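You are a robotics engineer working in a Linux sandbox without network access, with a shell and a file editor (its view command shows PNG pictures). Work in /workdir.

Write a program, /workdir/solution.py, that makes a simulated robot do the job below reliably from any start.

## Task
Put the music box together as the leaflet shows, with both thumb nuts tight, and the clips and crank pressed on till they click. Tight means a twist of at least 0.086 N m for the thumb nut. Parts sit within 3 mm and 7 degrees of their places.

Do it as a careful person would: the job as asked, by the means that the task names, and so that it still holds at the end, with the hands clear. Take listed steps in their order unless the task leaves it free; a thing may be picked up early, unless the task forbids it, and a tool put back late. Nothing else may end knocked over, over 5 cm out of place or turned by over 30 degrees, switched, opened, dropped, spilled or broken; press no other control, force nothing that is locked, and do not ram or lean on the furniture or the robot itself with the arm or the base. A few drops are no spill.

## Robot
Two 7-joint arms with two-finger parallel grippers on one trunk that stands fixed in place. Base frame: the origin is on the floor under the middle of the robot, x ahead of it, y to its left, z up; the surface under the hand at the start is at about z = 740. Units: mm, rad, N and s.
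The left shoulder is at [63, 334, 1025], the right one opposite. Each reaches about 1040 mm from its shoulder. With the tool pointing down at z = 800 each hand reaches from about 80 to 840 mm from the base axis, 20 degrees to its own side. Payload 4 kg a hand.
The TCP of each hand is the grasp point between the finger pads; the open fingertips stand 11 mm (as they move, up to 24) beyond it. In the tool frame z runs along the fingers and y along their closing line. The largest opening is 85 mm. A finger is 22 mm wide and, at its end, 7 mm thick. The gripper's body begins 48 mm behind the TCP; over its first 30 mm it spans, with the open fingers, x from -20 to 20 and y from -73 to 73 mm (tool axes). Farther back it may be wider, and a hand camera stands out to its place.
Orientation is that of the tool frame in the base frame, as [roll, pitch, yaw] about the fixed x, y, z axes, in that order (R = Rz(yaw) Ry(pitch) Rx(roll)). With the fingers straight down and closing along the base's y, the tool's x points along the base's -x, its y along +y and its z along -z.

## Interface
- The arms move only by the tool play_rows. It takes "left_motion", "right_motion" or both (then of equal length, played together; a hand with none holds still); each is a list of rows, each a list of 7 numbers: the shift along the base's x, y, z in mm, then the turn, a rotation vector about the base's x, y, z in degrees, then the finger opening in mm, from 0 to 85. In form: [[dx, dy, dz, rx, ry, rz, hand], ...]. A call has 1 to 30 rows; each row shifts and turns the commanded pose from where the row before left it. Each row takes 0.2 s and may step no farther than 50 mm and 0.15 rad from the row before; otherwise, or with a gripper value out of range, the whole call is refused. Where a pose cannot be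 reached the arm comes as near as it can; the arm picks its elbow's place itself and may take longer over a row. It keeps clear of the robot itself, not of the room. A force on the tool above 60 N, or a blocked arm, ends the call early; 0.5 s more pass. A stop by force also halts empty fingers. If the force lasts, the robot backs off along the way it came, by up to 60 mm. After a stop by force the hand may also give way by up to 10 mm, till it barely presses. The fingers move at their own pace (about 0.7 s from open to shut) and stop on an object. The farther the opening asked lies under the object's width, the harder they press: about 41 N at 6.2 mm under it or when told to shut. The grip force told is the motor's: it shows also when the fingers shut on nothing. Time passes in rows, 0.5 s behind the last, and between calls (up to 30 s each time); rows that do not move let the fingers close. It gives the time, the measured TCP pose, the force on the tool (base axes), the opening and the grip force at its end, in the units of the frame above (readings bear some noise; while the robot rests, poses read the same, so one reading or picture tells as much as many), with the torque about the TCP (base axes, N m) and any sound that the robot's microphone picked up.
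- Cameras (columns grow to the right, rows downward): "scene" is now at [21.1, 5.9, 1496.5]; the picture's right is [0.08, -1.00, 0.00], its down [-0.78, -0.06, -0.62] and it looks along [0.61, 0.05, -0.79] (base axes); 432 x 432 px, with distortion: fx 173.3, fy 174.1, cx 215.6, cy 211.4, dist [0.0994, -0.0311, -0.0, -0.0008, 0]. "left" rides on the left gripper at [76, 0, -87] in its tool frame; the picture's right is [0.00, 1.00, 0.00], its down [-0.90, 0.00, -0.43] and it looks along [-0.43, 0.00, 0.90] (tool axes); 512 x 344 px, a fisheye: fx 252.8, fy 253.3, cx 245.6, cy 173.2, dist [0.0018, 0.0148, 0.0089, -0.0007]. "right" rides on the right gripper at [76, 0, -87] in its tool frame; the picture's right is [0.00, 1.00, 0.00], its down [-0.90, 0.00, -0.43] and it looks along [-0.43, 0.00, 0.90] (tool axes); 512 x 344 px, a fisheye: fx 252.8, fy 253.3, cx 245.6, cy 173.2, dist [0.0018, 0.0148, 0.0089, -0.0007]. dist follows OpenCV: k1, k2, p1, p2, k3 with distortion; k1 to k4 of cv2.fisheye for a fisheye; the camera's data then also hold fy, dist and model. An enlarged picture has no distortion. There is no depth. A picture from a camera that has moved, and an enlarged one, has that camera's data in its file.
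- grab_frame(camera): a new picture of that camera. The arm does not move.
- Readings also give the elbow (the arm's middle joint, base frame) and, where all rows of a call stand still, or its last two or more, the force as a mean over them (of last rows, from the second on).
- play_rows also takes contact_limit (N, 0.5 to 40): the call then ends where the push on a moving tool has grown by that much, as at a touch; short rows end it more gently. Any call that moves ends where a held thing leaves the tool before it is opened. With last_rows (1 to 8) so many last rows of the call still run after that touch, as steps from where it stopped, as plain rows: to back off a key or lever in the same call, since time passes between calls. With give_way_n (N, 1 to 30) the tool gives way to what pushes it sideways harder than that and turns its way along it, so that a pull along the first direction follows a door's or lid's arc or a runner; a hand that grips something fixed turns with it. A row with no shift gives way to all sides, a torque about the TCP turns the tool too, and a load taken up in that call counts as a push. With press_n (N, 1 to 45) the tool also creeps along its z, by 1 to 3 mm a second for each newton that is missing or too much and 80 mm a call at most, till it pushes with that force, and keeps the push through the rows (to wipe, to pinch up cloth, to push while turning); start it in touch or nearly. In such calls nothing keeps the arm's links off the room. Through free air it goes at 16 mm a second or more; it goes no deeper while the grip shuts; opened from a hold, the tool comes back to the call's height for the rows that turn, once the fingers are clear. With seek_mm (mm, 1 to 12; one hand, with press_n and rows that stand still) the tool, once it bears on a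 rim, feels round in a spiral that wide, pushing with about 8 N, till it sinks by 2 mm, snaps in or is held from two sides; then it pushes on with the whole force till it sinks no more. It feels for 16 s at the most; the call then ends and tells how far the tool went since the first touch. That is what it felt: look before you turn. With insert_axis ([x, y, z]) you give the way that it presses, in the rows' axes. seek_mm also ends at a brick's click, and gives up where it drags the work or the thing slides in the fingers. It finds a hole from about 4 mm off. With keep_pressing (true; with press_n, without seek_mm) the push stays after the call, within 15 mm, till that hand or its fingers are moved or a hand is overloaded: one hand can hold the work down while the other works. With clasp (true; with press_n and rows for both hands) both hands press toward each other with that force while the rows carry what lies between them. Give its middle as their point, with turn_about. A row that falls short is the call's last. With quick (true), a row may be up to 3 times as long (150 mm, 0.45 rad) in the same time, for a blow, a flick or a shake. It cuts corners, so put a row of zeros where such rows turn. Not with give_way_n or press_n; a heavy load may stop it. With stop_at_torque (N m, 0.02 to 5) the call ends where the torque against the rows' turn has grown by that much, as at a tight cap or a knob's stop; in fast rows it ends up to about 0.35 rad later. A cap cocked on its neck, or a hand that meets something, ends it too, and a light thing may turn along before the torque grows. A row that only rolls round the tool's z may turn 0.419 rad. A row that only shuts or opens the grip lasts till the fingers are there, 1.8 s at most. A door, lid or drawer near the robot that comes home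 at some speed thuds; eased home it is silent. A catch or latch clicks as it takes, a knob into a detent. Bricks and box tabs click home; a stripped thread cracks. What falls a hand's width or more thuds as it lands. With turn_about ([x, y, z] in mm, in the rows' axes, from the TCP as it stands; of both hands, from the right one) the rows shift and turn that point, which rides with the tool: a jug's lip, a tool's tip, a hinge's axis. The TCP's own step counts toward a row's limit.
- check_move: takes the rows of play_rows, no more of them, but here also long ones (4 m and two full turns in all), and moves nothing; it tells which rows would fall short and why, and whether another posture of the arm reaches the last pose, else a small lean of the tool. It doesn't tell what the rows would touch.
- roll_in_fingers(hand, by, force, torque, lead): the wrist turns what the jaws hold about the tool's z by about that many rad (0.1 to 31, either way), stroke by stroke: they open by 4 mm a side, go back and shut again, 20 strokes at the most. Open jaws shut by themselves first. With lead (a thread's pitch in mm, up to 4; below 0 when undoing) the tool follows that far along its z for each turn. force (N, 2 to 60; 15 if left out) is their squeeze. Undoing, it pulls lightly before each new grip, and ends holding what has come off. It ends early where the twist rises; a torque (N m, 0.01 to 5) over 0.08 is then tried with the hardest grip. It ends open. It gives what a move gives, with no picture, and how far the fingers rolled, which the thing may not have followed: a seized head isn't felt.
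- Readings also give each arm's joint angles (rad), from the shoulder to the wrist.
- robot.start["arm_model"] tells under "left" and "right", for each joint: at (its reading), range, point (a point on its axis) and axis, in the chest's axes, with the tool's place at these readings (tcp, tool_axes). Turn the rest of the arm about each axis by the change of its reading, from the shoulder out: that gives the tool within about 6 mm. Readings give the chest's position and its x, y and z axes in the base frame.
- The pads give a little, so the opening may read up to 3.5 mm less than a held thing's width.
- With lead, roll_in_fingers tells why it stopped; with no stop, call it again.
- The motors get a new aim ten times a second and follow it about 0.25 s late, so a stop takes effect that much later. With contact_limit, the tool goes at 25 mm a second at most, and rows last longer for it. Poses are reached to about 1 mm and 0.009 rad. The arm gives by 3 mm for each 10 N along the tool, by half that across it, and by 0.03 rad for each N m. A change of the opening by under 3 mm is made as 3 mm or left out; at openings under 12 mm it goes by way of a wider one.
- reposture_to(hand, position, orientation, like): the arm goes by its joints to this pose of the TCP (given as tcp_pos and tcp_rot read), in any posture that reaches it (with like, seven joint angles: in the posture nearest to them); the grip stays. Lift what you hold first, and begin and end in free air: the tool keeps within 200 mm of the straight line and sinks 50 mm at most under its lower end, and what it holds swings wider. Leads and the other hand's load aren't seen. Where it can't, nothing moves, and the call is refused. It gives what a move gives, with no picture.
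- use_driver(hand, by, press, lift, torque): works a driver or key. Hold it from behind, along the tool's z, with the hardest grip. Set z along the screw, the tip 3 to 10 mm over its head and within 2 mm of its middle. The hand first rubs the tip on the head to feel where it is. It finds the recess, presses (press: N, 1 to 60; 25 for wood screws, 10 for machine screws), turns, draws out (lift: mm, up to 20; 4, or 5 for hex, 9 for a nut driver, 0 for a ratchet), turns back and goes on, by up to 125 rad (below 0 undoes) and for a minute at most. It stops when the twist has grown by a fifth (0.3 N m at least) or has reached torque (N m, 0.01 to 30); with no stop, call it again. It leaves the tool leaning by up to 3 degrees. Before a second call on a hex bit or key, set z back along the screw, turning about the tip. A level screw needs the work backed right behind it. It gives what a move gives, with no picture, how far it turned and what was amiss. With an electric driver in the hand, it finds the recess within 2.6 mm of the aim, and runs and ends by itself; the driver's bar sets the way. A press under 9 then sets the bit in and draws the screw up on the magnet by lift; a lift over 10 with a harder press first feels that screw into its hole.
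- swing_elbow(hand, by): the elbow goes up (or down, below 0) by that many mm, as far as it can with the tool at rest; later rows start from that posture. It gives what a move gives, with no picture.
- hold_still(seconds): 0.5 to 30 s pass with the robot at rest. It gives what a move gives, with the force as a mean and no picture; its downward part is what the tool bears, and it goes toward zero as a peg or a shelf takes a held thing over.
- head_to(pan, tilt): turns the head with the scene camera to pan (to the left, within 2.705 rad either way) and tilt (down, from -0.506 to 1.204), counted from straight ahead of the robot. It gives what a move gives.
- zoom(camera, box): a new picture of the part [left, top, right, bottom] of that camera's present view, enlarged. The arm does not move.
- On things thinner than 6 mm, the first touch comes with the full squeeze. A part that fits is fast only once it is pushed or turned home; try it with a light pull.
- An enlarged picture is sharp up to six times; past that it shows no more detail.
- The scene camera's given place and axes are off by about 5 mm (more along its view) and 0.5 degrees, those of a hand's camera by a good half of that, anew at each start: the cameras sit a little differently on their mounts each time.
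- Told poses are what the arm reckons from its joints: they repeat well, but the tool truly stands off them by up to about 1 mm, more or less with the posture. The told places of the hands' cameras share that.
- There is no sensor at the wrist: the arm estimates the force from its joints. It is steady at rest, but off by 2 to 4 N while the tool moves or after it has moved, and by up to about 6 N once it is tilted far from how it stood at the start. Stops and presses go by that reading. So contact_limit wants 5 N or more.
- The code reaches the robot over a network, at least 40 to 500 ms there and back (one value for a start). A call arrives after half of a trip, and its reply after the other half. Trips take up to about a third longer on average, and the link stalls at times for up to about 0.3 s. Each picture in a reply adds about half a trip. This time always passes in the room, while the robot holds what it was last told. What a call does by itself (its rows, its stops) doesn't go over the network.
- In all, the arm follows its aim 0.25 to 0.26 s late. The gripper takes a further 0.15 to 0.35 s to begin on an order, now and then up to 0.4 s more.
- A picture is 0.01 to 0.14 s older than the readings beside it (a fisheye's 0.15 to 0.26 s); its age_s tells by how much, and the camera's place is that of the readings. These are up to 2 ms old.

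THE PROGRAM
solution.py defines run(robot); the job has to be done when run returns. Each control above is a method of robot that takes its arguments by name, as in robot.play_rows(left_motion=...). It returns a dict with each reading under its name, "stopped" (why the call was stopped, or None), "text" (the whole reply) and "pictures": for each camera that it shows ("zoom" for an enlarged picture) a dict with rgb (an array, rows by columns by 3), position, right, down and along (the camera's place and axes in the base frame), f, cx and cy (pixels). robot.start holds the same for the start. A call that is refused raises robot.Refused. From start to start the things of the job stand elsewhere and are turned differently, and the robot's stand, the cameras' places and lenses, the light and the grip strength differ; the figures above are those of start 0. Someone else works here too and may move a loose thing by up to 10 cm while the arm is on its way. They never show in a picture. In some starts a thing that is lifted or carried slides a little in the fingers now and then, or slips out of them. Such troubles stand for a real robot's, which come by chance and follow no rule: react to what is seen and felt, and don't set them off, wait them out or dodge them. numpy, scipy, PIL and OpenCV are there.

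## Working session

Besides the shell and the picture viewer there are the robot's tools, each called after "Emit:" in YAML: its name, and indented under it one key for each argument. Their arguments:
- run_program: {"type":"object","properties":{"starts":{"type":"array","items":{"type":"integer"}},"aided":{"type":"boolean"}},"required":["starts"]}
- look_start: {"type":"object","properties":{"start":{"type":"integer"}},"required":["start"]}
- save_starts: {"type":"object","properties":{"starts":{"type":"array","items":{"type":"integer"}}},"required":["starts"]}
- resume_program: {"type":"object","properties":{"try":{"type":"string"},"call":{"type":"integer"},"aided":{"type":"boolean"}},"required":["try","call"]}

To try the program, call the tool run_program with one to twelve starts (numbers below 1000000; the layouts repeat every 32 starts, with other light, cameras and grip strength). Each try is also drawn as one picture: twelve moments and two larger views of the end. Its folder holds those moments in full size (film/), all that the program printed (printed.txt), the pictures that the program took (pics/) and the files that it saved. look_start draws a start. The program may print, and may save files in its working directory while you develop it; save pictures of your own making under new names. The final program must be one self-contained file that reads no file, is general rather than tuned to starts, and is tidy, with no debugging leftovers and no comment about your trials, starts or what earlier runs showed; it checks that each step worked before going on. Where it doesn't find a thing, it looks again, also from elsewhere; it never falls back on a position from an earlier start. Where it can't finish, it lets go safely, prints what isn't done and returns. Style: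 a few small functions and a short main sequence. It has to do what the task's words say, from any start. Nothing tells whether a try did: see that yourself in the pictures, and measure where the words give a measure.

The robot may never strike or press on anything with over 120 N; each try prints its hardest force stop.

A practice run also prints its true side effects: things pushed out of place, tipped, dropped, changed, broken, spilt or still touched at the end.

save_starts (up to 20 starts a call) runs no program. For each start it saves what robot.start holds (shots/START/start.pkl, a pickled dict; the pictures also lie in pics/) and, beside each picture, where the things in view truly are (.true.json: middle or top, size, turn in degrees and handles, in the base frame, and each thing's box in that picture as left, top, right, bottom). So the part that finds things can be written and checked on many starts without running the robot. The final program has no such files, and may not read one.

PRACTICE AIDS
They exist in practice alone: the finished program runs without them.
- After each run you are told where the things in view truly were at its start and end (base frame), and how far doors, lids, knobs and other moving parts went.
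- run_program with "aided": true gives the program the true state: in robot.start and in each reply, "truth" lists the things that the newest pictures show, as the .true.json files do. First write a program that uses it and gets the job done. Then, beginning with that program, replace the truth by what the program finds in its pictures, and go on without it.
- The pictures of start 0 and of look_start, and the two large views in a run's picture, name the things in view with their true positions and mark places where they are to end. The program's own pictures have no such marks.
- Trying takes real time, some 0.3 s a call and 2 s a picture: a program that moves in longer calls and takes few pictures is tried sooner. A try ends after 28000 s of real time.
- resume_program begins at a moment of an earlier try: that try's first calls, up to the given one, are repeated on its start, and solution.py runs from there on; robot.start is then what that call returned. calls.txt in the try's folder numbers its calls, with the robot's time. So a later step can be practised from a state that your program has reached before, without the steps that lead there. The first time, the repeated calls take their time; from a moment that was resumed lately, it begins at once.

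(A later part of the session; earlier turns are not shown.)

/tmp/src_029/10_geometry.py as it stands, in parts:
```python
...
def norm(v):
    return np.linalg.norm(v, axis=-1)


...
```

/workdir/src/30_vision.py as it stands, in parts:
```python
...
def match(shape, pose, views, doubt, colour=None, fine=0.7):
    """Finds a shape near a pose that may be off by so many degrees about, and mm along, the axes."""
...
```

```bash
cd /workdir && cat > m_short.py <<'E'
import re,glob,sys,numpy as np
num=lambda s:np.array(s.split(),float)
tot=0
for f in sorted(glob.glob('runs/*/log.txt')):
    if int(f[5:8])<int(sys.argv[1]): continue
    last={}; n=0; tot+=1
    for l in open(f):
        m=re.match(r'(\d+) ([lr]) (\w+) n(\d+) d\[(.*?)\] -> \[(.*?)\] F\[(.*?)\](.*)',l)
        if not m: continue
        p=num(m[6]); F=num(m[7])
        if m[3]=='play' and m[2] in last and 'stopped' not in l and 'press_n' not in l:
            e=np.linalg.norm(last[m[2]][0]+num(m[5])-p)
            if e>6 and np.linalg.norm(last[m[2]][1])<8:
                n+=1
                if n<4: print(f[5:17],m[1],m[2],'n'+m[4],'err %.0f'%e,p.round(),F,'feel' if 'contact' in l else '')
        last[m[2]]=p,F
print(tot,'logs')
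E
python3 m_short.py 12
```

```text
012_start0/l 9 r n18 err 680 [ -27. -276.  194.] [-0.5 -0.2  0.3] 
012_start0/l 11 r n12 err 21 [-43.  -7. 278.] [-1.2 -0.6 -0.2] 
012_start0/l 13 r n6 err 7 [-44. -89. 260.] [-0.9  0.1 -0.3] 
012_start18/ 9 r n16 err 600 [  -2. -223.  196.] [ 0.8 -0.6 -1.5] 
012_start18/ 11 r n12 err 6 [ 35. -42. 271.] [ 1.6 -1.9 -0.2] 
012_start18/ 16 l n16 err 585 [ -3. 238. 196.] [-0.4  0.3 -0.1] 
014_start0/l 9 l n15 err 639 [ -3. 238. 196.] [-1.7 -0.6  0.5] 
014_start0/l 11 l n13 err 14 [-59.  73. 257.] [-2.7  0.9  0.6] 
014_start0/l 13 l n6 err 7 [ 13.  34. 275.] [-1.1 -1.2  2.1] 
014_start10/ 9 l n18 err 657 [-19. 263. 197.] [0.1 1.2 0.1] 
014_start10/ 11 l n9 err 12 [-64.  93. 252.] [3.1 2.1 2.2] 
014_start10/ 16 r n15 err 691 [ -26. -276.  195.] [ 0.3 -0.1 -0.6] 
014_start14/ 9 l n18 err 664 [-19. 262. 197.] [-1.2  1.  -1.4] 
014_start14/ 11 l n9 err 6 [-64. 101. 256.] [ 0.   0.8 -0.2] 
014_start14/ 16 r n15 err 646 [  -3. -237.  197.] [ 0.  -0.2  0.7] 
014_start2/l 9 l n17 err 713 [-45. 222. 199.] [-0.5  0.1 -0.1] 
014_start2/l 11 l n10 err 6 [-99.  34. 260.] [-0.5 -2.9 -1.6] 
014_start2/l 16 r n17 err 696 [ -26. -276.  195.] [-0.4  1.8  1.4] 
014_start3/l 9 l n18 err 741 [-44. 237. 200.] [0.5 1.1 0.3] 
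014_start3/l 11 l n9 err 8 [-83.  47. 260.] [-0.7  0.9  0.2] 
014_start3/l 16 r n17 err 724 [ -45. -237.  200.] [ 0.2 -0.2  0.9] 
014_start7/l 9 l n17 err 602 [ -3. 222. 196.] [-1.8  1.5  0.5] 
014_start7/l 11 l n10 err 13 [-59.  72. 259.] [-2.6  0.  -1.2] 
014_start7/l 13 l n6 err 7 [ 14.  34. 275.] [-0.8  0.  -0.9] 
015_start0/l 9 l n15 err 639 [ -4. 238. 196.] [-0.5 -1.2  1. ] 
015_start0/l 11 l n12 err 14 [-59.  73. 258.] [-2.   0.2  1.8] 
015_start0/l 13 l n6 err 7 [ 13.  34. 274.] [-2.  -0.5  2.8] 
015_start1/l 9 l n19 err 628 [ -3. 237. 196.] [-1.   1.2  0.7] 
015_start1/l 16 r n15 err 630 [  -2. -222.  196.] [0.2 0.8 0.4] 
015_start10/ 9 l n18 err 658 [-20. 263. 195.] [0.7 1.3 1.8] 
015_start10/ 11 l n9 err 11 [-63.  93. 252.] [ 0.6  2.5 -0.4] 
015_start10/ 16 r n15 err 691 [ -26. -277.  194.] [-1.  -1.2 -0.3] 
015_start14/ 9 l n18 err 663 [-19. 262. 197.] [-1.4  1.3 -0.9] 
015_start14/ 16 r n15 err 646 [  -3. -237.  198.] [-0.6  0.2  0.7] 
015_start14/ 18 r n13 err 7 [ 14. -37. 282.] [ 0.  -1.   1.6] 
015_start2/l 9 l n17 err 713 [-45. 221. 199.] [1.  1.  1.2] 
015_start2/l 16 r n17 err 696 [ -26. -276.  195.] [-0.5  0.2  1.7] 
015_start2/l 18 r n12 err 9 [-47.  -6. 273.] [1.2 1.  1.7] 
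015_start4/l 9 l n18 err 592 [ -3. 239. 195.] [-0.7 -0.9  1.2] 
015_start4/l 16 r n14 err 593 [  -3. -222.  196.] [-2.2  0.7  0.6] 
015_start5/l 9 l n14 err 586 [ -3. 238. 196.] [2.5 3.  0.2] 
015_start5/l 16 r n18 err 592 [  -3. -222.  197.] [-0.1 -3.  -0.1] 
015_start5/l 120 l n15 err 8 [ 12.  13. 112.] [ 2.5  0.5 -1.3] feel
015_start7/l 9 l n17 err 601 [ -3. 222. 196.] [-0.9  0.6 -1.2] 
015_start7/l 11 l n10 err 14 [-58.  72. 260.] [-0.5  0.4 -1.5] 
015_start7/l 13 l n6 err 8 [ 14.  34. 275.] [-1.8  1.4 -2.2] 
016_start0/l 9 l n15 err 639 [ -4. 238. 197.] [-0.1  0.9  0.2] 
016_start0/l 11 l n13 err 14 [-59.  73. 258.] [-0.7  0.2  1.3] 
016_start0/l 13 l n6 err 7 [ 14.  33. 274.] [-1.2  0.1  2.5] 
016_start10/ 9 l n18 err 657 [-19. 262. 197.] [0.6 1.5 2. ] 
016_start10/ 11 l n9 err 11 [-63.  93. 252.] [1.1 2.1 0.3] 
016_start10/ 16 r n15 err 691 [ -26. -276.  194.] [-0.5 -1.8 -0.4] 
016_start12/ 9 l n16 err 639 [ -2. 238. 196.] [-0.3 -0.3  0.3] 
016_start12/ 16 r n18 err 632 [  -4. -237.  197.] [-0.6 -0.7 -0.9] 
016_start12/ 35 l n21 err 9 [-314.  506.  289.] [ 0.8 -1.6  1.4] 
016_start14/ 9 l n18 err 664 [-19. 262. 197.] [-1.   0.7  0. ] 
016_start14/ 11 l n9 err 6 [-64. 101. 257.] [-0.5  0.4 -0.9] 
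016_start14/ 16 r n15 err 646 [  -3. -237.  197.] [-0.2  0.4  1.1] 
016_start16/ 9 l n16 err 626 [ -3. 222. 196.] [ 0.9 -0.1  0. ] 
016_start16/ 16 r n18 err 620 [  -3. -238.  197.] [-0.2 -0.9  0.6] 
016_start16/ 23 l n15 err 14 [ 47. 332. 204.] [ 1.5 -0.2  0.7] 
016_start2/l 9 l n17 err 714 [-44. 222. 200.] [-1.   0.  -0.1] 
016_start2/l 11 l n10 err 6 [-99.  34. 262.] [ 0.  -0.4 -1.8] 
016_start2/l 16 r n17 err 697 [ -26. -276.  195.] [0.7 1.4 1.7] 
016_start6/l 9 l n16 err 659 [ -3. 239. 195.] [0.5 0.8 0.2] 
016_start6/l 16 r n17 err 659 [ -19. -262.  196.] [-1.4  0.5  0.1] 
016_start7/l 9 l n17 err 601 [ -4. 222. 196.] [-0.6 -1.4 -1.9] 
016_start7/l 11 l n10 err 14 [-59.  72. 259.] [-1.1 -1.1  0. ] 
016_start7/l 13 l n6 err 7 [ 14.  34. 275.] [-0.2  0.6 -0.7] 
016_start8/l 9 l n19 err 711 [-45. 239. 199.] [-0.8  0.4  0.3] 
016_start8/l 11 l n8 err 7 [-66.  84. 258.] [ 1.1  0.3 -0.2] 
016_start8/l 16 r n17 err 731 [ -44. -221.  200.] [-1.8  0.3  0.3] 
016_start9/l 9 l n16 err 617 [ -3. 238. 196.] [ 0.  -0.4  0. ] 
016_start9/l 16 r n17 err 626 [  -1. -237.  196.] [-0.7 -0.4 -0.3] 
016_start9/l 23 l n15 err 7 [ 62. 363. 204.] [-0.1 -0.9  0.3] 
017_start10/ 9 l n18 err 657 [-20. 263. 196.] [1.1 1.  1. ] 
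017_start10/ 11 l n9 err 11 [-63.  93. 253.] [1.5 1.2 1.6] 
017_start10/ 16 r n15 err 691 [ -27. -276.  195.] [ 1.6 -1.8  0. ] 
017_start11/ 9 l n17 err 682 [-20. 262. 196.] [-0.4  0.8  0.6] 
017_start11/ 11 l n9 err 14 [-59.  73. 259.] [-0.4  1.6  1.4] 
017_start11/ 13 l n6 err 6 [ 14.  35. 276.] [-0.2 -0.2  0.7] 
017_start13/ 9 l n17 err 712 [-45. 222. 199.] [-0.6 -0.6  0.7] 
017_start13/ 11 l n8 err 14 [-61.  70. 258.] [0.6 1.3 0.7] 
017_start13/ 13 l n6 err 7 [-32.  -6. 274.] [-1.3  1.1 -1.2] 
017_start14/ 9 l n18 err 663 [-19. 262. 197.] [-0.6 -0.2 -0.6] 
017_start14/ 16 r n15 err 646 [  -3. -237.  197.] [-0.6  0.   0.9] 
017_start14/ 18 r n12 err 8 [ 13. -37. 283.] [-0.5 -0.9  1. ] 
017_start15/ 9 l n17 err 699 [-27. 276. 194.] [0.9 0.3 1.3] 
017_start15/ 16 r n17 err 708 [ -26. -277.  195.] [0.1 0.  2.5] 
017_start15/ 43 l n21 err 7 [-372.  592.  291.] [ 0.5 -0.5 -0.7] 
017_start17/ 9 l n17 err 626 [ -3. 238. 196.] [-0.1 -1.3  0.6] 
017_start17/ 11 l n8 err 17 [  9.  91. 260.] [0.3 0.  0.9] 
017_start17/ 13 l n6 err 10 [-26.  16. 276.] [0.1 0.3 0.2] 
017_start18/ 9 l n16 err 586 [ -4. 238. 197.] [-0.5  0.5 -0.8] 
017_start18/ 11 l n13 err 6 [-59.  73. 256.] [-1.4  1.2 -0.9] 
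017_start18/ 16 r n16 err 599 [  -2. -223.  196.] [ 1.6 -1.  -1.9] 
017_start19/ 9 l n15 err 642 [-19. 261. 196.] [-0.4  0.5  1.2] 
017_start19/ 11 l n9 err 15 [-62.  92. 250.] [1.6 1.4 0.9] 
017_start19/ 13 l n6 err 7 [ -7.  33. 274.] [-0.3  0.3  0.7] 
017_start6/l 9 l n16 err 659 [ -3. 238. 195.] [0.2 0.6 0.3] 
017_start6/l 16 r n17 err 662 [ -20. -263.  196.] [-0.1 -2.1 -0.6] 
017_start7/l 9 l n17 err 601 [ -3. 222. 196.] [ 0.   1.6 -3.4] 
017_start7/l 11 l n10 err 14 [-58.  72. 259.] [ 0.4  0.2 -1.9] 
017_start7/l 13 l n6 err 8 [ 15.  35. 275.] [-1.9  1.7 -1.9] 
017_start8/l 9 l n19 err 710 [-44. 238. 198.] [-0.3  1.4  0. ] 
017_start8/l 11 l n8 err 7 [-65.  84. 258.] [0.9 1.  0.1] 
017_start8/l 16 r n17 err 730 [ -45. -222.  199.] [-1.5  0.4  0.6] 
017_start9/l 9 l n16 err 615 [ -3. 238. 196.] [ 1.  -0.8  0.6] 
017_start9/l 16 r n17 err 626 [  -3. -237.  196.] [-0.1 -1.1  1.5] 
017_start9/l 23 l n15 err 9 [ 62. 358. 204.] [-0.7 -1.4  1.9] 
019_start18/ 9 l n16 err 585 [ -4. 239. 196.] [ 0.4  0.6 -0.3] 
019_start18/ 11 l n13 err 7 [-60.  73. 256.] [-0.7  1.1 -0.5] 
019_start18/ 15 l n13 err 10 [-10. 349. 192.] [-0.5  0.3  0. ] 
020_start17/ 9 l n17 err 627 [ -3. 238. 196.] [-0.7  0.1  0.4] 
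020_start17/ 11 l n8 err 17 [  9.  91. 260.] [0.6 0.5 0.2] 
020_start17/ 13 l n6 err 10 [-26.  16. 276.] [-1.2  0.9  0.7] 
020_start19/ 9 l n16 err 644 [ -3. 237. 196.] [-1.7 -0.3  1.8] 
020_start19/ 11 l n9 err 14 [-11.  78. 265.] [0.5 0.3 1.1] 
020_start19/ 13 l n6 err 7 [-17.  -6. 277.] [-0.2  0.3  1.3] 
020_start32/ 9 l n15 err 638 [ -3. 239. 196.] [ 1.4  1.5 -1.2] 
020_start32/ 11 l n13 err 13 [-59.  76. 264.] [-0.2  0.3  1. ] 
020_start32/ 13 l n6 err 7 [ 13.  37. 280.] [-0.4  0.6 -0.6] 
020_start33/ 9 l n19 err 634 [ -3. 238. 195.] [1.7 2.3 1.4] 
020_start33/ 16 r n15 err 636 [  -2. -221.  196.] [-0.7 -1.8  0.2] 
020_start33/ 174 r n26 err 6 [128.  76.  69.] [-0.8 -1.8  1.9] 
020_start34/ 9 l n17 err 708 [-26. 276. 194.] [-0.6  0.6 -1.6] 
020_start34/ 11 l n10 err 7 [-59.  68. 255.] [ 0.7  0.3 -0.1] 
020_start34/ 16 r n17 err 693 [ -27. -276.  195.] [ 0.2 -1.3 -0.9] 
020_start35/ 9 l n18 err 736 [-45. 238. 200.] [-0.1 -2.  -0.3] 
020_start35/ 16 r n18 err 722 [ -44. -238.  200.] [-0.6  2.7  1.8] 
020_start35/ 18 r n12 err 7 [-99.  33. 258.] [-1.5  1.5  0. ] 
020_start36/ 9 l n18 err 600 [ -3. 238. 196.] [ 0.   0.4 -0.1] 
020_start36/ 16 r n14 err 606 [  -3. -221.  196.] [-1.1  1.2  0.6] 
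020_start36/ 109 l n14 err 10 [19. 19. 98.] [ 1.  -0.7 -1.8] feel
020_start37/ 9 l n14 err 589 [ -2. 237. 196.] [-0.9  0.2 -1. ] 
020_start37/ 16 r n18 err 593 [  -3. -221.  197.] [-0.4 -1.9  0.6] 
020_start40/ 9 l n19 err 710 [-45. 238. 200.] [-0.3 -0.2 -0.6] 
020_start40/ 11 l n8 err 7 [-66.  85. 249.] [ 1.3  1.5 -1.2] 
020_start40/ 16 r n17 err 733 [ -44. -221.  200.] [ 0.  -1.2  0.7] 
020_start44/ 9 l n16 err 640 [ -3. 239. 196.] [-0.1  1.7  0.7] 
020_start44/ 16 r n18 err 634 [  -3. -238.  197.] [ 0.8 -1.   0.9] 
020_start44/ 23 l n15 err 6 [ 45. 342. 202.] [0.4 1.5 0.6] 
020_start48/ 9 l n16 err 633 [ -3. 222. 196.] [ 0.3  1.5 -0.5] 
020_start48/ 16 r n17 err 619 [  -3. -238.  196.] [ 0.5 -1.5  0.8] 
020_start48/ 18 r n11 err 8 [-16.   4. 278.] [ 0.9 -1.5  0. ] 
020_start50/ 9 l n16 err 586 [ -2. 238. 196.] [-1.7  0.3  1.5] 
020_start50/ 16 r n16 err 598 [  -3. -222.  196.] [ 1.  -0.1  0.9] 
020_start50/ 27 l n14 err 9 [ 55. 376. 200.] [-1.2  0.9  0.6] 
021_start38/ 9 l n16 err 668 [-21. 262. 195.] [0.1 0.6 0.2] 
021_start38/ 16 r n17 err 665 [ -19. -263.  198.] [ 0.   0.7 -0.4] 
021_start38/ 238 l n14 err 8 [-40.  -6.  89.] [ 0.2  0.4 -2.4] feel
021_start39/ 9 l n18 err 616 [ -3. 222. 196.] [-1.7 -1.2 -0.9] 
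021_start39/ 11 l n10 err 15 [-60.  70. 260.] [ 0.1 -0.7  0.3] 
021_start39/ 13 l n6 err 7 [ 12.  31. 275.] [-0.5 -0.1 -0.1] 
021_start41/ 9 l n17 err 626 [ -3. 239. 196.] [ 0.1 -0.6  1.9] 
021_start41/ 16 r n17 err 632 [  -3. -238.  196.] [0.6 1.5 0.6] 
021_start41/ 23 l n16 err 8 [ 60. 355. 206.] [-1.1  0.1  2.7] 
021_start42/ 9 l n18 err 650 [ -3. 238. 196.] [ 0.1 -0.9 -0.8] 
021_start42/ 11 l n8 err 10 [-47.  89. 264.] [0.7 0.3 0.2] 
021_start42/ 16 r n16 err 680 [ -18. -262.  196.] [ 0.4  1.4 -1. ] 
021_start43/ 9 l n17 err 696 [-27. 278. 193.] [-2.1  0.8 -0.3] 
021_start43/ 11 l n9 err 15 [-60.  94. 251.] [-1.5 -1.2 -1.3] 
021_start43/ 13 l n6 err 7 [ -5.  36. 278.] [-1.6  0.8  0.7] 
021_start45/ 9 l n17 err 719 [-44. 222. 200.] [ 3.3 -0.8 -1.5] 
021_start45/ 11 l n10 err 14 [-102.   34.  260.] [ 2.5 -2.6 -0.4] 
021_start45/ 13 l n6 err 7 [-86. -49. 261.] [ 2.  -0.9  1.7] 
021_start46/ 9 l n18 err 661 [-21. 262. 196.] [0.5 0.7 0.4] 
021_start46/ 16 r n16 err 645 [  -3. -237.  196.] [ 0.3 -1.3  1.7] 
021_start46/ 23 l n17 err 14 [ 33. 359. 201.] [ 0.2  2.1 -0.9] 
021_start47/ 9 l n18 err 713 [-45. 239. 200.] [ 1.3  0.4 -1.9] 
021_start47/ 16 r n18 err 723 [ -45. -221.  200.] [ 0.2 -1.1 -1.3] 
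021_start47/ 18 r n12 err 6 [-84.  50. 267.] [ 0.1 -0.1 -0.1] 
021_start49/ 9 l n18 err 633 [ -4. 237. 195.] [-0.8 -0.2 -0.3] 
021_start49/ 11 l n10 err 19 [-61.  97. 251.] [-1.2  0.  -0.1] 
021_start49/ 13 l n6 err 11 [ -8.  37. 277.] [-0.3  1.3 -0.5] 
021_start51/ 9 l n16 err 634 [ -2. 237. 196.] [-0.7  0.2  0.1] 
021_start51/ 11 l n13 err 17 [-61.  73. 260.] [ 0.3  0.7 -0.9] 
021_start51/ 13 l n6 err 7 [ 12.  35. 275.] [-0.7  1.  -1.5] 
021_start66/ 9 l n17 err 713 [-46. 221. 200.] [-0.2 -0.3 -0.6] 
021_start66/ 11 l n9 err 6 [-98.  37. 253.] [-0.5 -0.7  0.1] 
021_start66/ 16 r n17 err 694 [ -25. -276.  195.] [-0.2 -0.1 -1.5] 
021_start82/ 9 l n16 err 573 [ -3. 238. 196.] [ 0.4 -1.5  0.8] 
021_start82/ 16 r n16 err 585 [  -2. -222.  197.] [ 0.1  0.3 -1.6] 
021_start82/ 23 l n14 err 13 [ 52. 367. 197.] [ 0.8 -1.1 -0.8] 
032_start24/ 9 l n20 err 764 [-57. 263. 196.] [-0.5  0.3 -0.7] 
032_start24/ 16 r n16 err 748 [ -44. -236.  200.] [ 0.5 -0.5  0.7] 
032_start24/ 18 r n12 err 10 [-102.   35.  256.] [ 1.7  2.2 -1.2] 
032_start52/ 9 l n18 err 600 [ -2. 238. 197.] [-0.7  0.1  0.9] 
032_start52/ 16 r n14 err 587 [  -3. -239.  196.] [-1.8 -0.9 -0.1] 
032_start52/ 18 r n11 err 6 [ 33. -17. 276.] [-0.3 -1.9  0.1] 
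032_start53/ 9 l n17 err 684 [-28. 277. 193.] [0.9 2.3 0.8] 
032_start53/ 16 r n16 err 701 [ -26. -277.  195.] [-0.7 -3.6  2. ] 
032_start53/ 18 r n11 err 9 [-10. -35. 274.] [ 0.  -0.9  0.6] 
032_start54/ 9 l n20 err 713 [-43. 238. 200.] [-0.2  0.5 -1. ] 
032_start54/ 11 l n8 err 12 [-65.  87. 253.] [-0.9  0.7  0.1] 
032_start54/ 13 l n6 err 7 [-86.   5. 260.] [-1.7  1.6 -0.9] 
032_start55/ 9 l n17 err 713 [-27. 276. 194.] [-1.9  1.1  0.2] 
032_start55/ 11 l n10 err 21 [-57.  72. 265.] [-1.  -1.4 -1. ] 
032_start55/ 13 l n6 err 8 [-29.  -6. 281.] [-0.4 -0.6 -0.6] 
032_start56/ 9 l n20 err 778 [-56. 264. 196.] [ 0.9 -1.6  1.4] 
032_start56/ 11 l n9 err 7 [-47.  94. 257.] [1.1 0.6 1.7] 
032_start56/ 16 r n16 err 759 [ -45. -238.  200.] [-0.7 -0.5 -0.5] 
032_start57/ 9 l n17 err 694 [-26. 276. 193.] [ 0.6 -0.4 -0.2] 
032_start57/ 11 l n9 err 18 [-44.  85. 258.] [ 1.6 -2.9  0.5] 
032_start57/ 13 l n6 err 8 [-44.   3. 275.] [ 0.5 -0.8 -1.1] 
032_start58/ 9 l n13 err 590 [ -4. 238. 195.] [-0.5  0.  -1. ] 
032_start58/ 11 l n8 err 10 [ 12.  95. 263.] [ 1.9 -2.1  0.7] 
032_start58/ 16 r n19 err 622 [  -2. -237.  197.] [0.8 1.1 0.8] 
032_start59/ 9 l n17 err 637 [ -4. 238. 196.] [-1.5 -0.7 -0.8] 
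032_start59/ 11 l n9 err 10 [-10.  80. 259.] [ 2.1  1.5 -0.2] 
032_start59/ 16 r n16 err 670 [ -19. -261.  196.] [-0.8 -1.5 -0.6] 
032_start60/ 9 l n17 err 621 [ -3. 238. 196.] [-0.2 -0.1  0.2] 
032_start60/ 16 r n16 err 630 [  -3. -238.  196.] [ 0.4 -0.6 -0.9] 
032_start60/ 23 l n16 err 10 [ 60. 356. 197.] [-1.1  0.7  0.2] 
032_start61/ 9 l n17 err 697 [-26. 276. 193.] [-0.4 -0.1  0.9] 
032_start61/ 11 l n9 err 8 [-63.  96. 254.] [ 0.  -0.6  0.1] 
032_start61/ 16 r n17 err 675 [ -19. -262.  196.] [-0.7  1.  -0.9] 
032_start62/ 9 l n19 err 676 [-27. 276. 194.] [1.1 0.6 0.4] 
032_start62/ 11 l n10 err 7 [-66.  84. 258.] [0.1 0.2 0.4] 
032_start62/ 16 r n14 err 657 [  -2. -238.  196.] [-0.8 -1.8 -1.6] 
76 logs
```

```bash
cd /workdir && sed -i 's/if e>6 and/if e>9 and int(m[1])>50 and/' m_short.py && python3 m_short.py 12 | tail -20; grep -n "glide\|\.play(" src/*.py | cut -c1-140 | grep -v "^src/70"
```

```text
032_start56/ 85 l n22 err 28 [-439.  662.  291.] [ 1.2 -0.5  0.6] 
032_start57/ 55 r n24 err 12 [  95. -282.   98.] [2.4 2.5 1.5] 
032_start57/ 58 r n13 err 29 [-189. -163.  149.] [1.8 0.2 1.3] 
032_start57/ 62 r n6 err 9 [-145. -245.  155.] [0.9 1.4 0.3] 
032_start58/ 53 r n16 err 15 [ -31. -191.  153.] [-0.7  0.5  0.2] 
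032_start58/ 55 r n24 err 18 [  -5. -445.  155.] [ 0.5  1.1 -0.4] 
032_start58/ 57 r n10 err 17 [-100. -234.  162.] [0.6 0.2 0. ] 
032_start59/ 53 r n12 err 10 [  34. -201.  142.] [ 0.1 -2.5  0.2] 
032_start59/ 55 r n28 err 15 [   1. -439.  145.] [ 1.  -1.2 -0.4] 
032_start59/ 57 r n16 err 27 [-136.  -41.  152.] [ 0.6 -1.7  0. ] 
032_start60/ 67 l n16 err 10 [-170.  209.  138.] [ 0.  -0.4  0.7] 
032_start60/ 135 l n22 err 15 [-290.  593.  289.] [ 0.4 -0.3 -0.4] 
032_start60/ 138 r n30 err 14 [107. 241.  70.] [ 3.  -1.  -0.5] 
032_start61/ 54 r n19 err 12 [  55. -453.  145.] [0.9 1.3 0.5] 
032_start61/ 68 r n14 err 15 [-327. -595.  291.] [ 0.   0.  -1.1] 
032_start61/ 70 l n12 err 12 [-165.  356.  148.] [-0.4 -0.4 -0.5] 
032_start62/ 54 r n20 err 12 [  10. -504.  138.] [-2.4 -0.5  0.1] 
032_start62/ 56 r n12 err 12 [-181. -304.  145.] [ 0.1 -1.7 -1.2] 
032_start62/ 64 r n14 err 17 [ 115. -246.  142.] [-2.1 -1.5 -0.3] 
76 logs
src/40_arms.py:113:    def glide(self, *poses, pace=35):
src/40_arms.py:116:            stopped = self.play(*way, pace=pace, pause=1)['stopped']
src/40_arms.py:127:            if not self.play(tool, pace=2.5, pause=2, contact_limit=limit)['stopped'] or norm((before - self.pose)[:3, 3]
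src/40_arms.py:134:        self.play(*way, pace=0.6, pause=pause, press_n=force, insert_axis=(direction @ self.base[:3, :3]).tolist(), **opt
src/40_arms.py:145:            self.play(pause=3)
src/60_bench.py:49:                    arm.glide(*route(arm, Terrain(self.things()), arm.home))
src/60_bench.py:60:            arm.glide(backed(arm.pose, rise), pace=10)
src/60_bench.py:63:        arm.glide(*route(arm, terrain, tool, load))
```

```bash
cd /workdir && python3 m_short.py 12 | awk '{print $6}' | sort -n | awk '{a[NR]=$1} END{print NR; for(i=NR-12;i<=NR;i++) printf "%s ",a[i]; print ""}'; grep -E "^(5[1-9]|6[0-4]) " runs/032_start57/log.txt | cut -c1-150; grep -E "^(13[3-9]|140) " runs/032_start60/log.txt | cut -c1-150
```

```text
196
32 32 32 32 32 33 33 34 39 41 41 42 50 
51 r play n6 d[ -6.83 -83.34  -4.18] -> [  -7.13 -381.    237.55] F[1.9 1.6 0.6] g85.2/0 dj0.10  
53 r play n21 d[-31.95  66.92 -85.64] -> [ -32.7  -312.15  150.75] F[2.9 0.7 0.2] g85.2/0 dj0.51  
55 r play n24 d[123.78  42.02 -52.15] -> [  94.55 -281.53   98.25] F[2.4 2.5 1.5] g85.2/0 dj0.86  
57 r swin n1 d[0 0 0] -> [  94.46 -281.42   98.45] F[ 1.4  0.6 -1.5] g85.2/0 dj0.22 {'by': 33.49096026461643} 
58 r play n13 d[-292.99   90.81   49.77] -> [-188.68 -163.37  148.75] F[1.8 0.2 1.3] g85.2/0 dj0.52  
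60 r play n6 d[-42.91 -72.78  -6.32] -> [-238.95 -232.44  142.05] F[2.6 1.1 0.8] g85.2/0 dj0.56  
62 r play n6 d[94.5  -3.29 12.69] -> [-144.99 -244.84  154.75] F[0.9 1.4 0.3] g85.2/0 dj0.51  
64 r play n6 d[-42.92 -71.68  -5.81] -> [-193.91 -311.32  149.45] F[2.4 0.8 0.4] g85.2/0 dj0.54  
133 l play n3 d[0. 0. 0.] -> [17.26 71.   85.99] F[1.5 0.  1.3] g40.8/0 dj0.31  
134 l play n14 d[-0.11 -0.   30.  ] -> [ 16.77  71.22 115.59] F[ 1.9 -1.2  1.6] g40.8/0 dj0.31 {'contact_limit': 15} 
135 l play n22 d[-318.6  514.3  173.6] -> [-289.54  593.46  288.59] F[ 0.4 -0.3 -0.4] g40.8/0 dj0.42  
136 l repo n1 d[0 0 0] -> [-289.13  593.55  288.89] F[ 0.6 -0.1 -0.2] g40.8/0 dj0.09  
137 r play n3 d[0. 0. 0.] -> [-311.24 -528.18  290.74] F[ 0.5  0.1 -1.1] g47.2/0 dj0.02  
138 r play n30 d[ 405.62  774.82 -221.01] -> [106.76 241.13  69.94] F[ 3.  -1.  -0.5] g47.2/0 dj1.00  
139 r play n1 d[0. 0. 0.] -> [106.95 240.82  70.24] F[ 2.9 -1.2 -0.4] g47.2/0 dj1.01  
```

```bash
cd /workdir && sed -i 's/if e>9 and int(m\[1\])>50 and/if e>4+.115*np.linalg.norm(num(m[5])[:2]) and int(m[1])>26 and/' m_short.py && python3 m_short.py 15 | tail -40
```

```text
021_start46/ 361 l n7 err 5 [ 18.  59. 111.] [-1.4  1.8  7.7] feel
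021_start47/ 156 l n14 err 7 [ 17.  72. 107.] [ 3.8 -0.3 -5. ] feel
021_start47/ 182 l n15 err 7 [ 17. -44. 116.] [ 3.2  0.1 -4.6] feel
021_start47/ 583 l n5 err 7 [ 17.  57. 133.] [ 1.8 -1.  -5. ] 
021_start51/ 114 l n15 err 5 [ 14.  12. 105.] [-0.9  0.5 -1.7] feel
021_start51/ 379 l n7 err 4 [ 17.  62. 110.] [-0.8 -0.2  5.8] feel
021_start51/ 441 r n10 err 7 [  17. -156.   56.] [-0.7 -8.7 -1.1] feel
021_start66/ 307 r n15 err 5 [ 19. -82. 112.] [ 0.2 -0.3 -3. ] feel
021_start66/ 494 l n6 err 6 [ 23.  61. 112.] [-3.7 -1.4  5.2] feel
021_start66/ 519 l n5 err 6 [ 22.  61. 135.] [-1.5  0.4 -0.1] 
021_start82/ 195 r n14 err 5 [ 19. -82. 114.] [-2.  -1.3 -2.5] feel
021_start82/ 383 l n7 err 4 [ 20.  62. 110.] [-1.8  0.1  5.3] feel
021_start82/ 488 l n7 err 4 [ 21.  60. 110.] [-1.1  1.   5.4] feel
032_start24/ 421 l n4 err 5 [ 11.  61. 107.] [-2.   3.3  7. ] feel
032_start24/ 526 l n7 err 4 [ 20.  62. 107.] [-1.4  1.   5.6] feel
032_start24/ 629 l n7 err 5 [ 20.  62. 107.] [-0.6  2.8  5.3] feel
032_start52/ 251 r n15 err 4 [-32. -10.  91.] [-0.7 -1.1 -1.7] feel
032_start52/ 425 l n7 err 4 [ 16.  58. 110.] [ 0.1 -1.8  5.7] feel
032_start53/ 269 r n14 err 6 [-36.  66. 115.] [-1.4 -1.   2. ] feel
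032_start53/ 378 r n4 err 6 [-46.  15. 109.] [  0.1  -1.3 -15.1] 
032_start53/ 474 l n7 err 4 [  1.  67. 110.] [-1.4  1.2  7.7] feel
032_start54/ 137 l n7 err 5 [17. 70. 90.] [-1.4  4.3  6.9] feel
032_start54/ 148 l n15 err 4 [ 16.  69. 108.] [ 0.8  3.4 -0.8] feel
032_start54/ 469 l n5 err 6 [ 16.  60. 133.] [-0.5  1.   0.4] 
032_start55/ 237 r n15 err 4 [ 17. -82. 116.] [ 0.5 -2.4 -2.3] feel
032_start55/ 420 l n4 err 4 [ 18.  59. 110.] [1.2 1.4 6.7] feel
032_start55/ 535 r n30 err 4 [  4.  -6. 130.] [ 0.6 -2.1  2.6] feel
032_start56/ 383 l n7 err 5 [ 19.  65. 107.] [-3.7  1.   4.5] feel
032_start56/ 430 l n7 err 4 [ 14.  59. 110.] [-1.4  0.2  6.3] feel
032_start57/ 198 r n15 err 5 [ 19. -83. 108.] [ 1.8  2.4 -0.2] feel
032_start57/ 454 l n5 err 7 [ 17.  55. 135.] [ 0.  -2.2 -0.6] 
032_start57/ 490 l n7 err 4 [ 21.  60. 110.] [ 0.9 -2.1  5.7] feel
032_start59/ 175 l n14 err 5 [ 16.  68. 108.] [ 1.8  0.6 -3.1] feel
032_start59/ 369 l n14 err 6 [-24.  70. 114.] [-1.4 -1.4 -1.1] feel
032_start59/ 385 r n22 err 297 [135.   1. 102.] [ 1.4 -0.8 -2.9] 
032_start61/ 376 l n7 err 4 [ 20.  57. 110.] [-1.2  1.4  5.2] feel
032_start61/ 453 l n5 err 5 [ 21.  53. 138.] [ 0.9  0.7 -0.4] 
032_start62/ 432 l n7 err 4 [ 19.  60. 110.] [-1.5  1.9  7. ] feel
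032_start62/ 572 l n5 err 6 [ 20.  59. 134.] [ 1.8 -0.5  0.9] 
68 logs
```

```bash
cd /workdir && python3 m_short.py 12 | awk '$6>10'; cat > m_retry.py <<'E'
# glide retries: a plain short play right after a plain play that fell short
import re,glob,sys,numpy as np
num=lambda s:np.array(s.split(),float)
out=[]
for f in sorted(glob.glob('runs/*/log.txt')):
    if int(f[5:8])<int(sys.argv[1]) or '032_start59' in f: continue
    prev=None
    for l in open(f):
        m=re.match(r'(\d+) ([lr]) (\w+) n(\d+) d\[(.*?)\] -> \[(.*?)\] F\[(.*?)\](.*)',l)
        if not m: continue
        plain=m[3]=='play' and 'contact' not in l and 'press_n' not in l
        d,F=num(m[5]),num(m[7])
        if plain and np.linalg.norm(d)>1 and F@d/np.linalg.norm(d)<-6 : out.append((round(F@d/np.linalg.norm(d),1),f[5:17],m[1],m[2],'n'+m[4],d.round(1).tolist(),num(m[6]).round().tolist()))
for o in sorted(out):
    if not(o[4] in('n8',) and abs(np.linalg.norm(o[5])-2.1)<.2): print(*o)
E
python3 m_retry.py 20 | head -40
```

```text
015_start7/l 444 r n27 err 169 [ -47. -149.  218.] [-2.4  0.6 -2.1] 
032_start59/ 385 r n22 err 297 [135.   1. 102.] [ 1.4 -0.8 -2.9] 
-14.5 032_start53/ 378 r n4 [2.5, 0.0, 8.6] [-46.0, 15.0, 109.0]
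-9.7 032_start53/ 379 r n3 [4.0, -1.2, 4.7] [-42.0, 14.0, 115.0]
```

```bash
cd /workdir && grep -E -A3 -B3 "^444 " runs/015_start7/log.txt | cut -c1-170; grep -E "TROUBLE|PLAN" runs/032_start54/log.txt | cut -c1-150 | sed -n 5,30p;  grep -B4 -A1 "TROUBLE" runs/032_start58/log.txt | cut -c1-170
```

```text
  TRUTH music box case [ 3. -3. 42.] {'yaw': -95.0, 'tilt': 0}
442 r play n15 d[ 7.41 -0.42 29.07] -> [  34.92 -148.51   77.38] F[-1.6  0.7 -2.5] g19.5/0 dj0.59 {'contact_limit': 15} 
443 r play n3 d[0. 0. 0.] -> [  33.92 -148.59   76.98] F[-1.2  1.1 -1.7] g0.0/28 dj0.59  
444 r play n27 d[ 0.98  0.47 -7.08] -> [ -46.67 -148.75  217.88] F[-2.4  0.6 -2.1] g0.0/28 dj0.52  
445 r play n7 d[  81.28   -6.43 -147.98] -> [ -46.28 -148.61  217.08] F[-2.3  0.2 -2.6] g0.0/28 dj0.56  
446 r play n7 d[  80.88   -6.53 -147.18] -> [ -46.27 -148.81  215.28] F[-2.6  0.  -2.4] g0.0/28 dj0.56  
  TRUTH thumb nut [-30.  13.  80.] {'yaw': 144.0, 'tilt': 0}
PLAN bearing clip cost 2.83 right w33.4 last=True from [-154.  100.    4.] tilts 30 60 end [ 18. -63.  71.] cpu 12
TROUBLE the right arm was stopped in row 10 (right hand): the held thing left the tool; the commanded pose is now the measured one
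PLAN bearing clip cost 2.84 right w33.4 last=True from [-189.   53.    7.] tilts 45 45 end [ 18. -62.  71.] cpu 13
TROUBLE the right arm was stopped in row 7 (right hand): the held thing left the tool; the commanded pose is now the measured one
PLAN bearing clip cost 2.94 right w33.4 last=True from [-177.   28.    6.] tilts 30 60 end [ 18. -63.  71.] cpu 11
PLAN flywheel cost 0.10 right w22.0 last=True from [-158.  -86.   20.] tilts 15 15 end [-26.  69.  46.] cpu 2
PLAN comb block cost 1.24 left w70 last=True from [ 73. 170.  10.] tilts 28 30 end [-34.  -8.  56.] cpu 1
PLAN steel comb cost 0.52 right w70 last=True from [-129.  210.   10.] tilts 1 0 end [-34.  -9.  71.] cpu 0
PLAN thumb nut cost 0.30 right w22 last=True from [-204.   97.   10.] tilts 1 0 end [-34.  16.  86.] cpu 30
PLAN thumb nut cost 2.38 left w22 last=False from [-61. 431.   4.] tilts 28 0 end [-127.  131.    8.] cpu 28
PLAN thumb nut cost 0.31 right w22 last=True from [-127.  131.    7.] tilts 2 0 end [-35. -32.  86.] cpu 2
PLAN trinket drawer cost 1.04 right w54.0 last=True from [-141. -375.   18.] tilts 7 0 end [-100.    0.   10.] cpu 1
PLAN crank cost 0.48 right w12.8 last=True from [ -93. -253.   15.] tilts 30 30 end [  18. -117.   70.] cpu 3
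PLAN clear cover cost 0.24 right w17.6 last=True from [  33. -355.   41.] tilts 15 15 end [ 2. -1. 39.] cpu 1
TROUBLE the right arm was stopped in row 6 (right hand): the held thing left the tool; the commanded pose is now the measured one
PLAN clear cover cost 0.23 right w17.6 last=True from [   9. -321.   41.] tilts 15 15 end [ 2. -2. 39.] cpu 1
112 l play n6 d[-44.04  70.09 -16.86] -> [-40.81  43.92 246.77] F[ 0.6 -0.4 -1.3] g85.0/0 dj0.75  
  d30 match case 0.78 at [ 0.01 -2.51 44.1 ] moved [-0.6  -0.16  1.6 ] [-0.07 -0.13 -0.11]
  d31 match cylinder 0.75 at [ 17.59 -37.28  79.18] moved [-0.37 -1.24  8.32] [-4.98  0.02 -0.33]
115 l repo n1 d[0 0 0] -> [-233.99  464.17  291.97] F[ 1.5 -2.9  0.5] g85.0/0 dj0.05  
TROUBLE the pin cylinder does not sit right
116 l play n16 d[ 185.98 -363.94   11.  ] -> [-73.9   87.85 302.37] F[-0.1 -0.5 -1.4] g85.0/0 dj0.43  
--
154 l play n6 d[83.47 -5.68  8.42] -> [ 52.79  47.63 251.07] F[ 0.1 -2.3  1. ] g85.0/0 dj0.11  
  d44 match case 0.80 at [-1.03 -0.23 42.91] moved [-2.49  0.77  0.41] [ 0.49 -0.09 -0.09]
  d45 match cylinder 0.76 at [ 17.17 -34.64  78.51] moved [ 0.17 -0.64  8.58] [-5.01  0.01  0.5 ]
157 l repo n1 d[0 0 0] -> [-234.15  464.68  291.97] F[ 1.8 -1.  -0.9] g85.0/0 dj0.03  
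TROUBLE the pin cylinder does not sit right
158 l play n15 d[ 184.93 -361.83   11.  ] -> [-74.8   89.32 302.17] F[ 0.7 -3.4  0.2] g85.0/0 dj0.41  
```

```bash
cd /workdir && grep -E -A14 "^446 " runs/015_start7/log.txt | grep -v TRUTH | cut -c1-150;  awk '/===== fill pin/,/===== fill bear/' runs/032_start58/log.txt | grep -v "match case" | cut -c1-175 | sed -n 1,24p; grep "PLAN pin" runs/032_start58/log.txt
```

```text
446 r play n7 d[  80.88   -6.53 -147.18] -> [ -46.27 -148.81  215.28] F[-2.6  0.  -2.4] g0.0/28 dj0.56  
447 r play n7 d[  80.88   -6.33 -145.38] -> [ -46.09 -148.5   214.08] F[-2.3 -0.5 -2.7] g0.0/28 dj0.56  
TROUBLE the right arm does not get there
448 l play n5 d[-0.  0. 30.] -> [ 17.16  53.01 112.05] F[ 1.5  2.  -0.7] g0.0/28 dj0.08  
449 l play n5 d[ 1.7 -0.5 29.2] -> [ 18.77  53.05 141.45] F[-1.7  1.3  0. ] g0.0/28 dj0.07  
450 l play n6 d[ 12.33 149.49  80.  ] -> [ 18.86 202.76 221.55] F[0.3 0.  0.7] g0.0/28 dj0.04  
451 l repo n1 d[0 0 0] -> [-296.76  586.72  290.65] F[-0.5 -0.1 -0.4] g0.0/28 dj0.02  
452 r play n15 d[20.32 -6.28 21.15] -> [ -29.18 -153.64  230.28] F[-1.2 -1.  -2.2] g0.0/28 dj0.50 {'contact_limit': 15} 
453 r play n16 d[ -1.05   5.12 -52.92] -> [ -32.55 -148.41  177.98] F[-2.1 -0.5 -0.5] g0.0/28 dj0.63  
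454 r play n3 d[0. 0. 0.] -> [ -32.7  -147.82  177.08] F[-3.1 -0.1  0.4] g84.8/0 dj0.63  
456 r play n6 d[73.82 42.08  6.31] -> [ 37.64 -99.48 183.88] F[-1.4 -1.6 -2.1] g84.8/0 dj0.60  
  d126 recognise crank 0.49 at [  12.17 -119.2    50.14] moved [-6.11  5.21  4.48] [-3.79  1.92 -3.54]
458 r play n30 d[ 23.73 -99.8   71.16] -> [  69.51 -195.96  256.38] F[-1.5  0.6 -1.7] g84.8/0 dj0.21  
459 r play n2 d[0. 0. 0.] -> [  69.42 -196.17  255.98] F[-1.7  1.  -2.1] g84.8/0 dj0.21  
===== fill pin cylinder t 219.0
PLAN pin cylinder cost 0.56 left w31.4 last=True from [ 53. 301.  24.] tilts 1 0 end [18. -6. 70.] cpu 1
82 l play n3 d[0. 0. 0.] -> [ 92.88 142.74 131.67] F[ 0.4 -1.5 -0.7] g45.1/0 dj0.03  
83 l play n13 d[-53.61 197.55 -53.12] -> [ 52.35 343.9   79.07] F[ 1.4 -1.9 -0.8] g45.1/0 dj0.41  
  d20 match cylinder 0.75 at [ 52.02 299.64  23.77] moved [-1.15 -1.58 -0.24] [-0.   -0.    0.19]
85 l play n2 d[ -0.19  -1.92 -15.76] -> [ 51.72 342.04  62.77] F[ 0.3 -1.6 -0.4] g45.1/0 dj0.40  
86 l play n14 d[  0.31  -0.02 -29.46] -> [ 52.03 342.22  33.07] F[ 1.5 -2.2 -1.7] g45.1/0 dj0.39 {'contact_limit': 7} 
87 l play n3 d[0. 0. 0.] -> [ 52.23 342.2   33.27] F[ 0.8 -3.4 -0.9] g31.1/35 dj0.39  
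88 l play n15 d[ 0.05  0.   30.  ] -> [ 52.35 342.39  62.47] F[ 3.5 -0.8 -2. ] g31.1/34 dj0.40 {'contact_limit': 15} 
  d21 match cylinder 0.80 at [ 52.54 300.43  54.19] moved [0.13 0.69 1.23] [-0.79 -0.    0.17]
90 l play n14 d[ -10.53 -335.59   68.53] -> [ 17.83   8.3  131.57] F[ 1.  -0.7 -2.5] g31.1/35 dj0.40  
  d22 match cylinder 0.76 at [ 17.75 -34.05 123.28] moved [-0.01  0.05  0.18] [-0.03 -0.    0.32]
93 l play n4 d[  0.77  -1.05 -31.53] -> [17.86  7.39 99.87] F[ 1.4 -1.2 -2.5] g31.1/34 dj0.39  
  d24 match cylinder 0.77 at [ 17.77 -34.78  91.87] moved [-0.01 -0.04  0.19] [-0.1  -0.    0.06]
96 l play n3 d[ 0.81 -1.54 -8.31] -> [19.27  5.99 91.17] F[ 1.7 -2.6 -2.3] g31.1/35 dj0.39  
  d26 match cylinder 0.74 at [ 18.57 -36.01  83.59] moved [-0.03 -0.01  0.09] [-0.12  0.    0.  ]
99 l play n2 d[-0.89 -0.07  0.49] -> [18.29  4.86 91.67] F[ 3.7 -1.2 -2. ] g31.1/35 dj0.39  
100 l play n12 d[  0.    0.  -18.8] -> [17.94  5.58 88.87] F[0.  0.1 1.5] g31.1/34 dj0.39 {'contact_limit': 7} {'stopped': 'stopped in row 5 (left hand): the force on the tool
101 l play n7 d[0. 0. 0.] -> [16.98  4.85 82.87] F[ 0.8  0.4 -0.1] g31.1/34 dj0.39 {'press_n': 10, 'insert_axis': [1.1061244807222998e-13, 1.6145810774375462e-13, -0.999999999
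102 l play n3 d[0. 0. 0.] -> [16.89  4.95 82.87] F[0.8 0.1 0.7] g38.5/0 dj0.39  
103 l play n15 d[-0.11 -0.01 30.  ] -> [ 17.27   4.73 112.67] F[ 1.2 -2.1 -3.2] g38.5/0 dj0.40 {'contact_limit': 15} 
104 l play n8 d[  8.2  -63.72 147.74] -> [ 20.48 -59.26 260.37] F[-0.1 -1.  -0.7] g38.5/0 dj0.50  
105 l play n3 d[0. 0. 0.] -> [ 20.49 -59.06 260.17] F[-0.1 -1.1 -0.7] g85.0/0 dj0.50  
107 l play n6 d[-70.58  44.07  -5.48] -> [-46.81  -9.9  254.97] F[ 0.6 -1.7 -0.7] g85.0/0 dj0.54  
PLAN pin cylinder cost 0.56 left w31.4 last=True from [ 53. 301.  24.] tilts 1 0 end [18. -6. 70.] cpu 1
PLAN pin cylinder cost 0.56 left w31.4 last=True from [ 19. -36.  79.] tilts 4 0 end [19. -7. 70.] cpu 1
PLAN pin cylinder cost 0.56 left w31.4 last=True from [ 19. -35.  79.] tilts 4 0 end [20. -7. 70.] cpu 1
```

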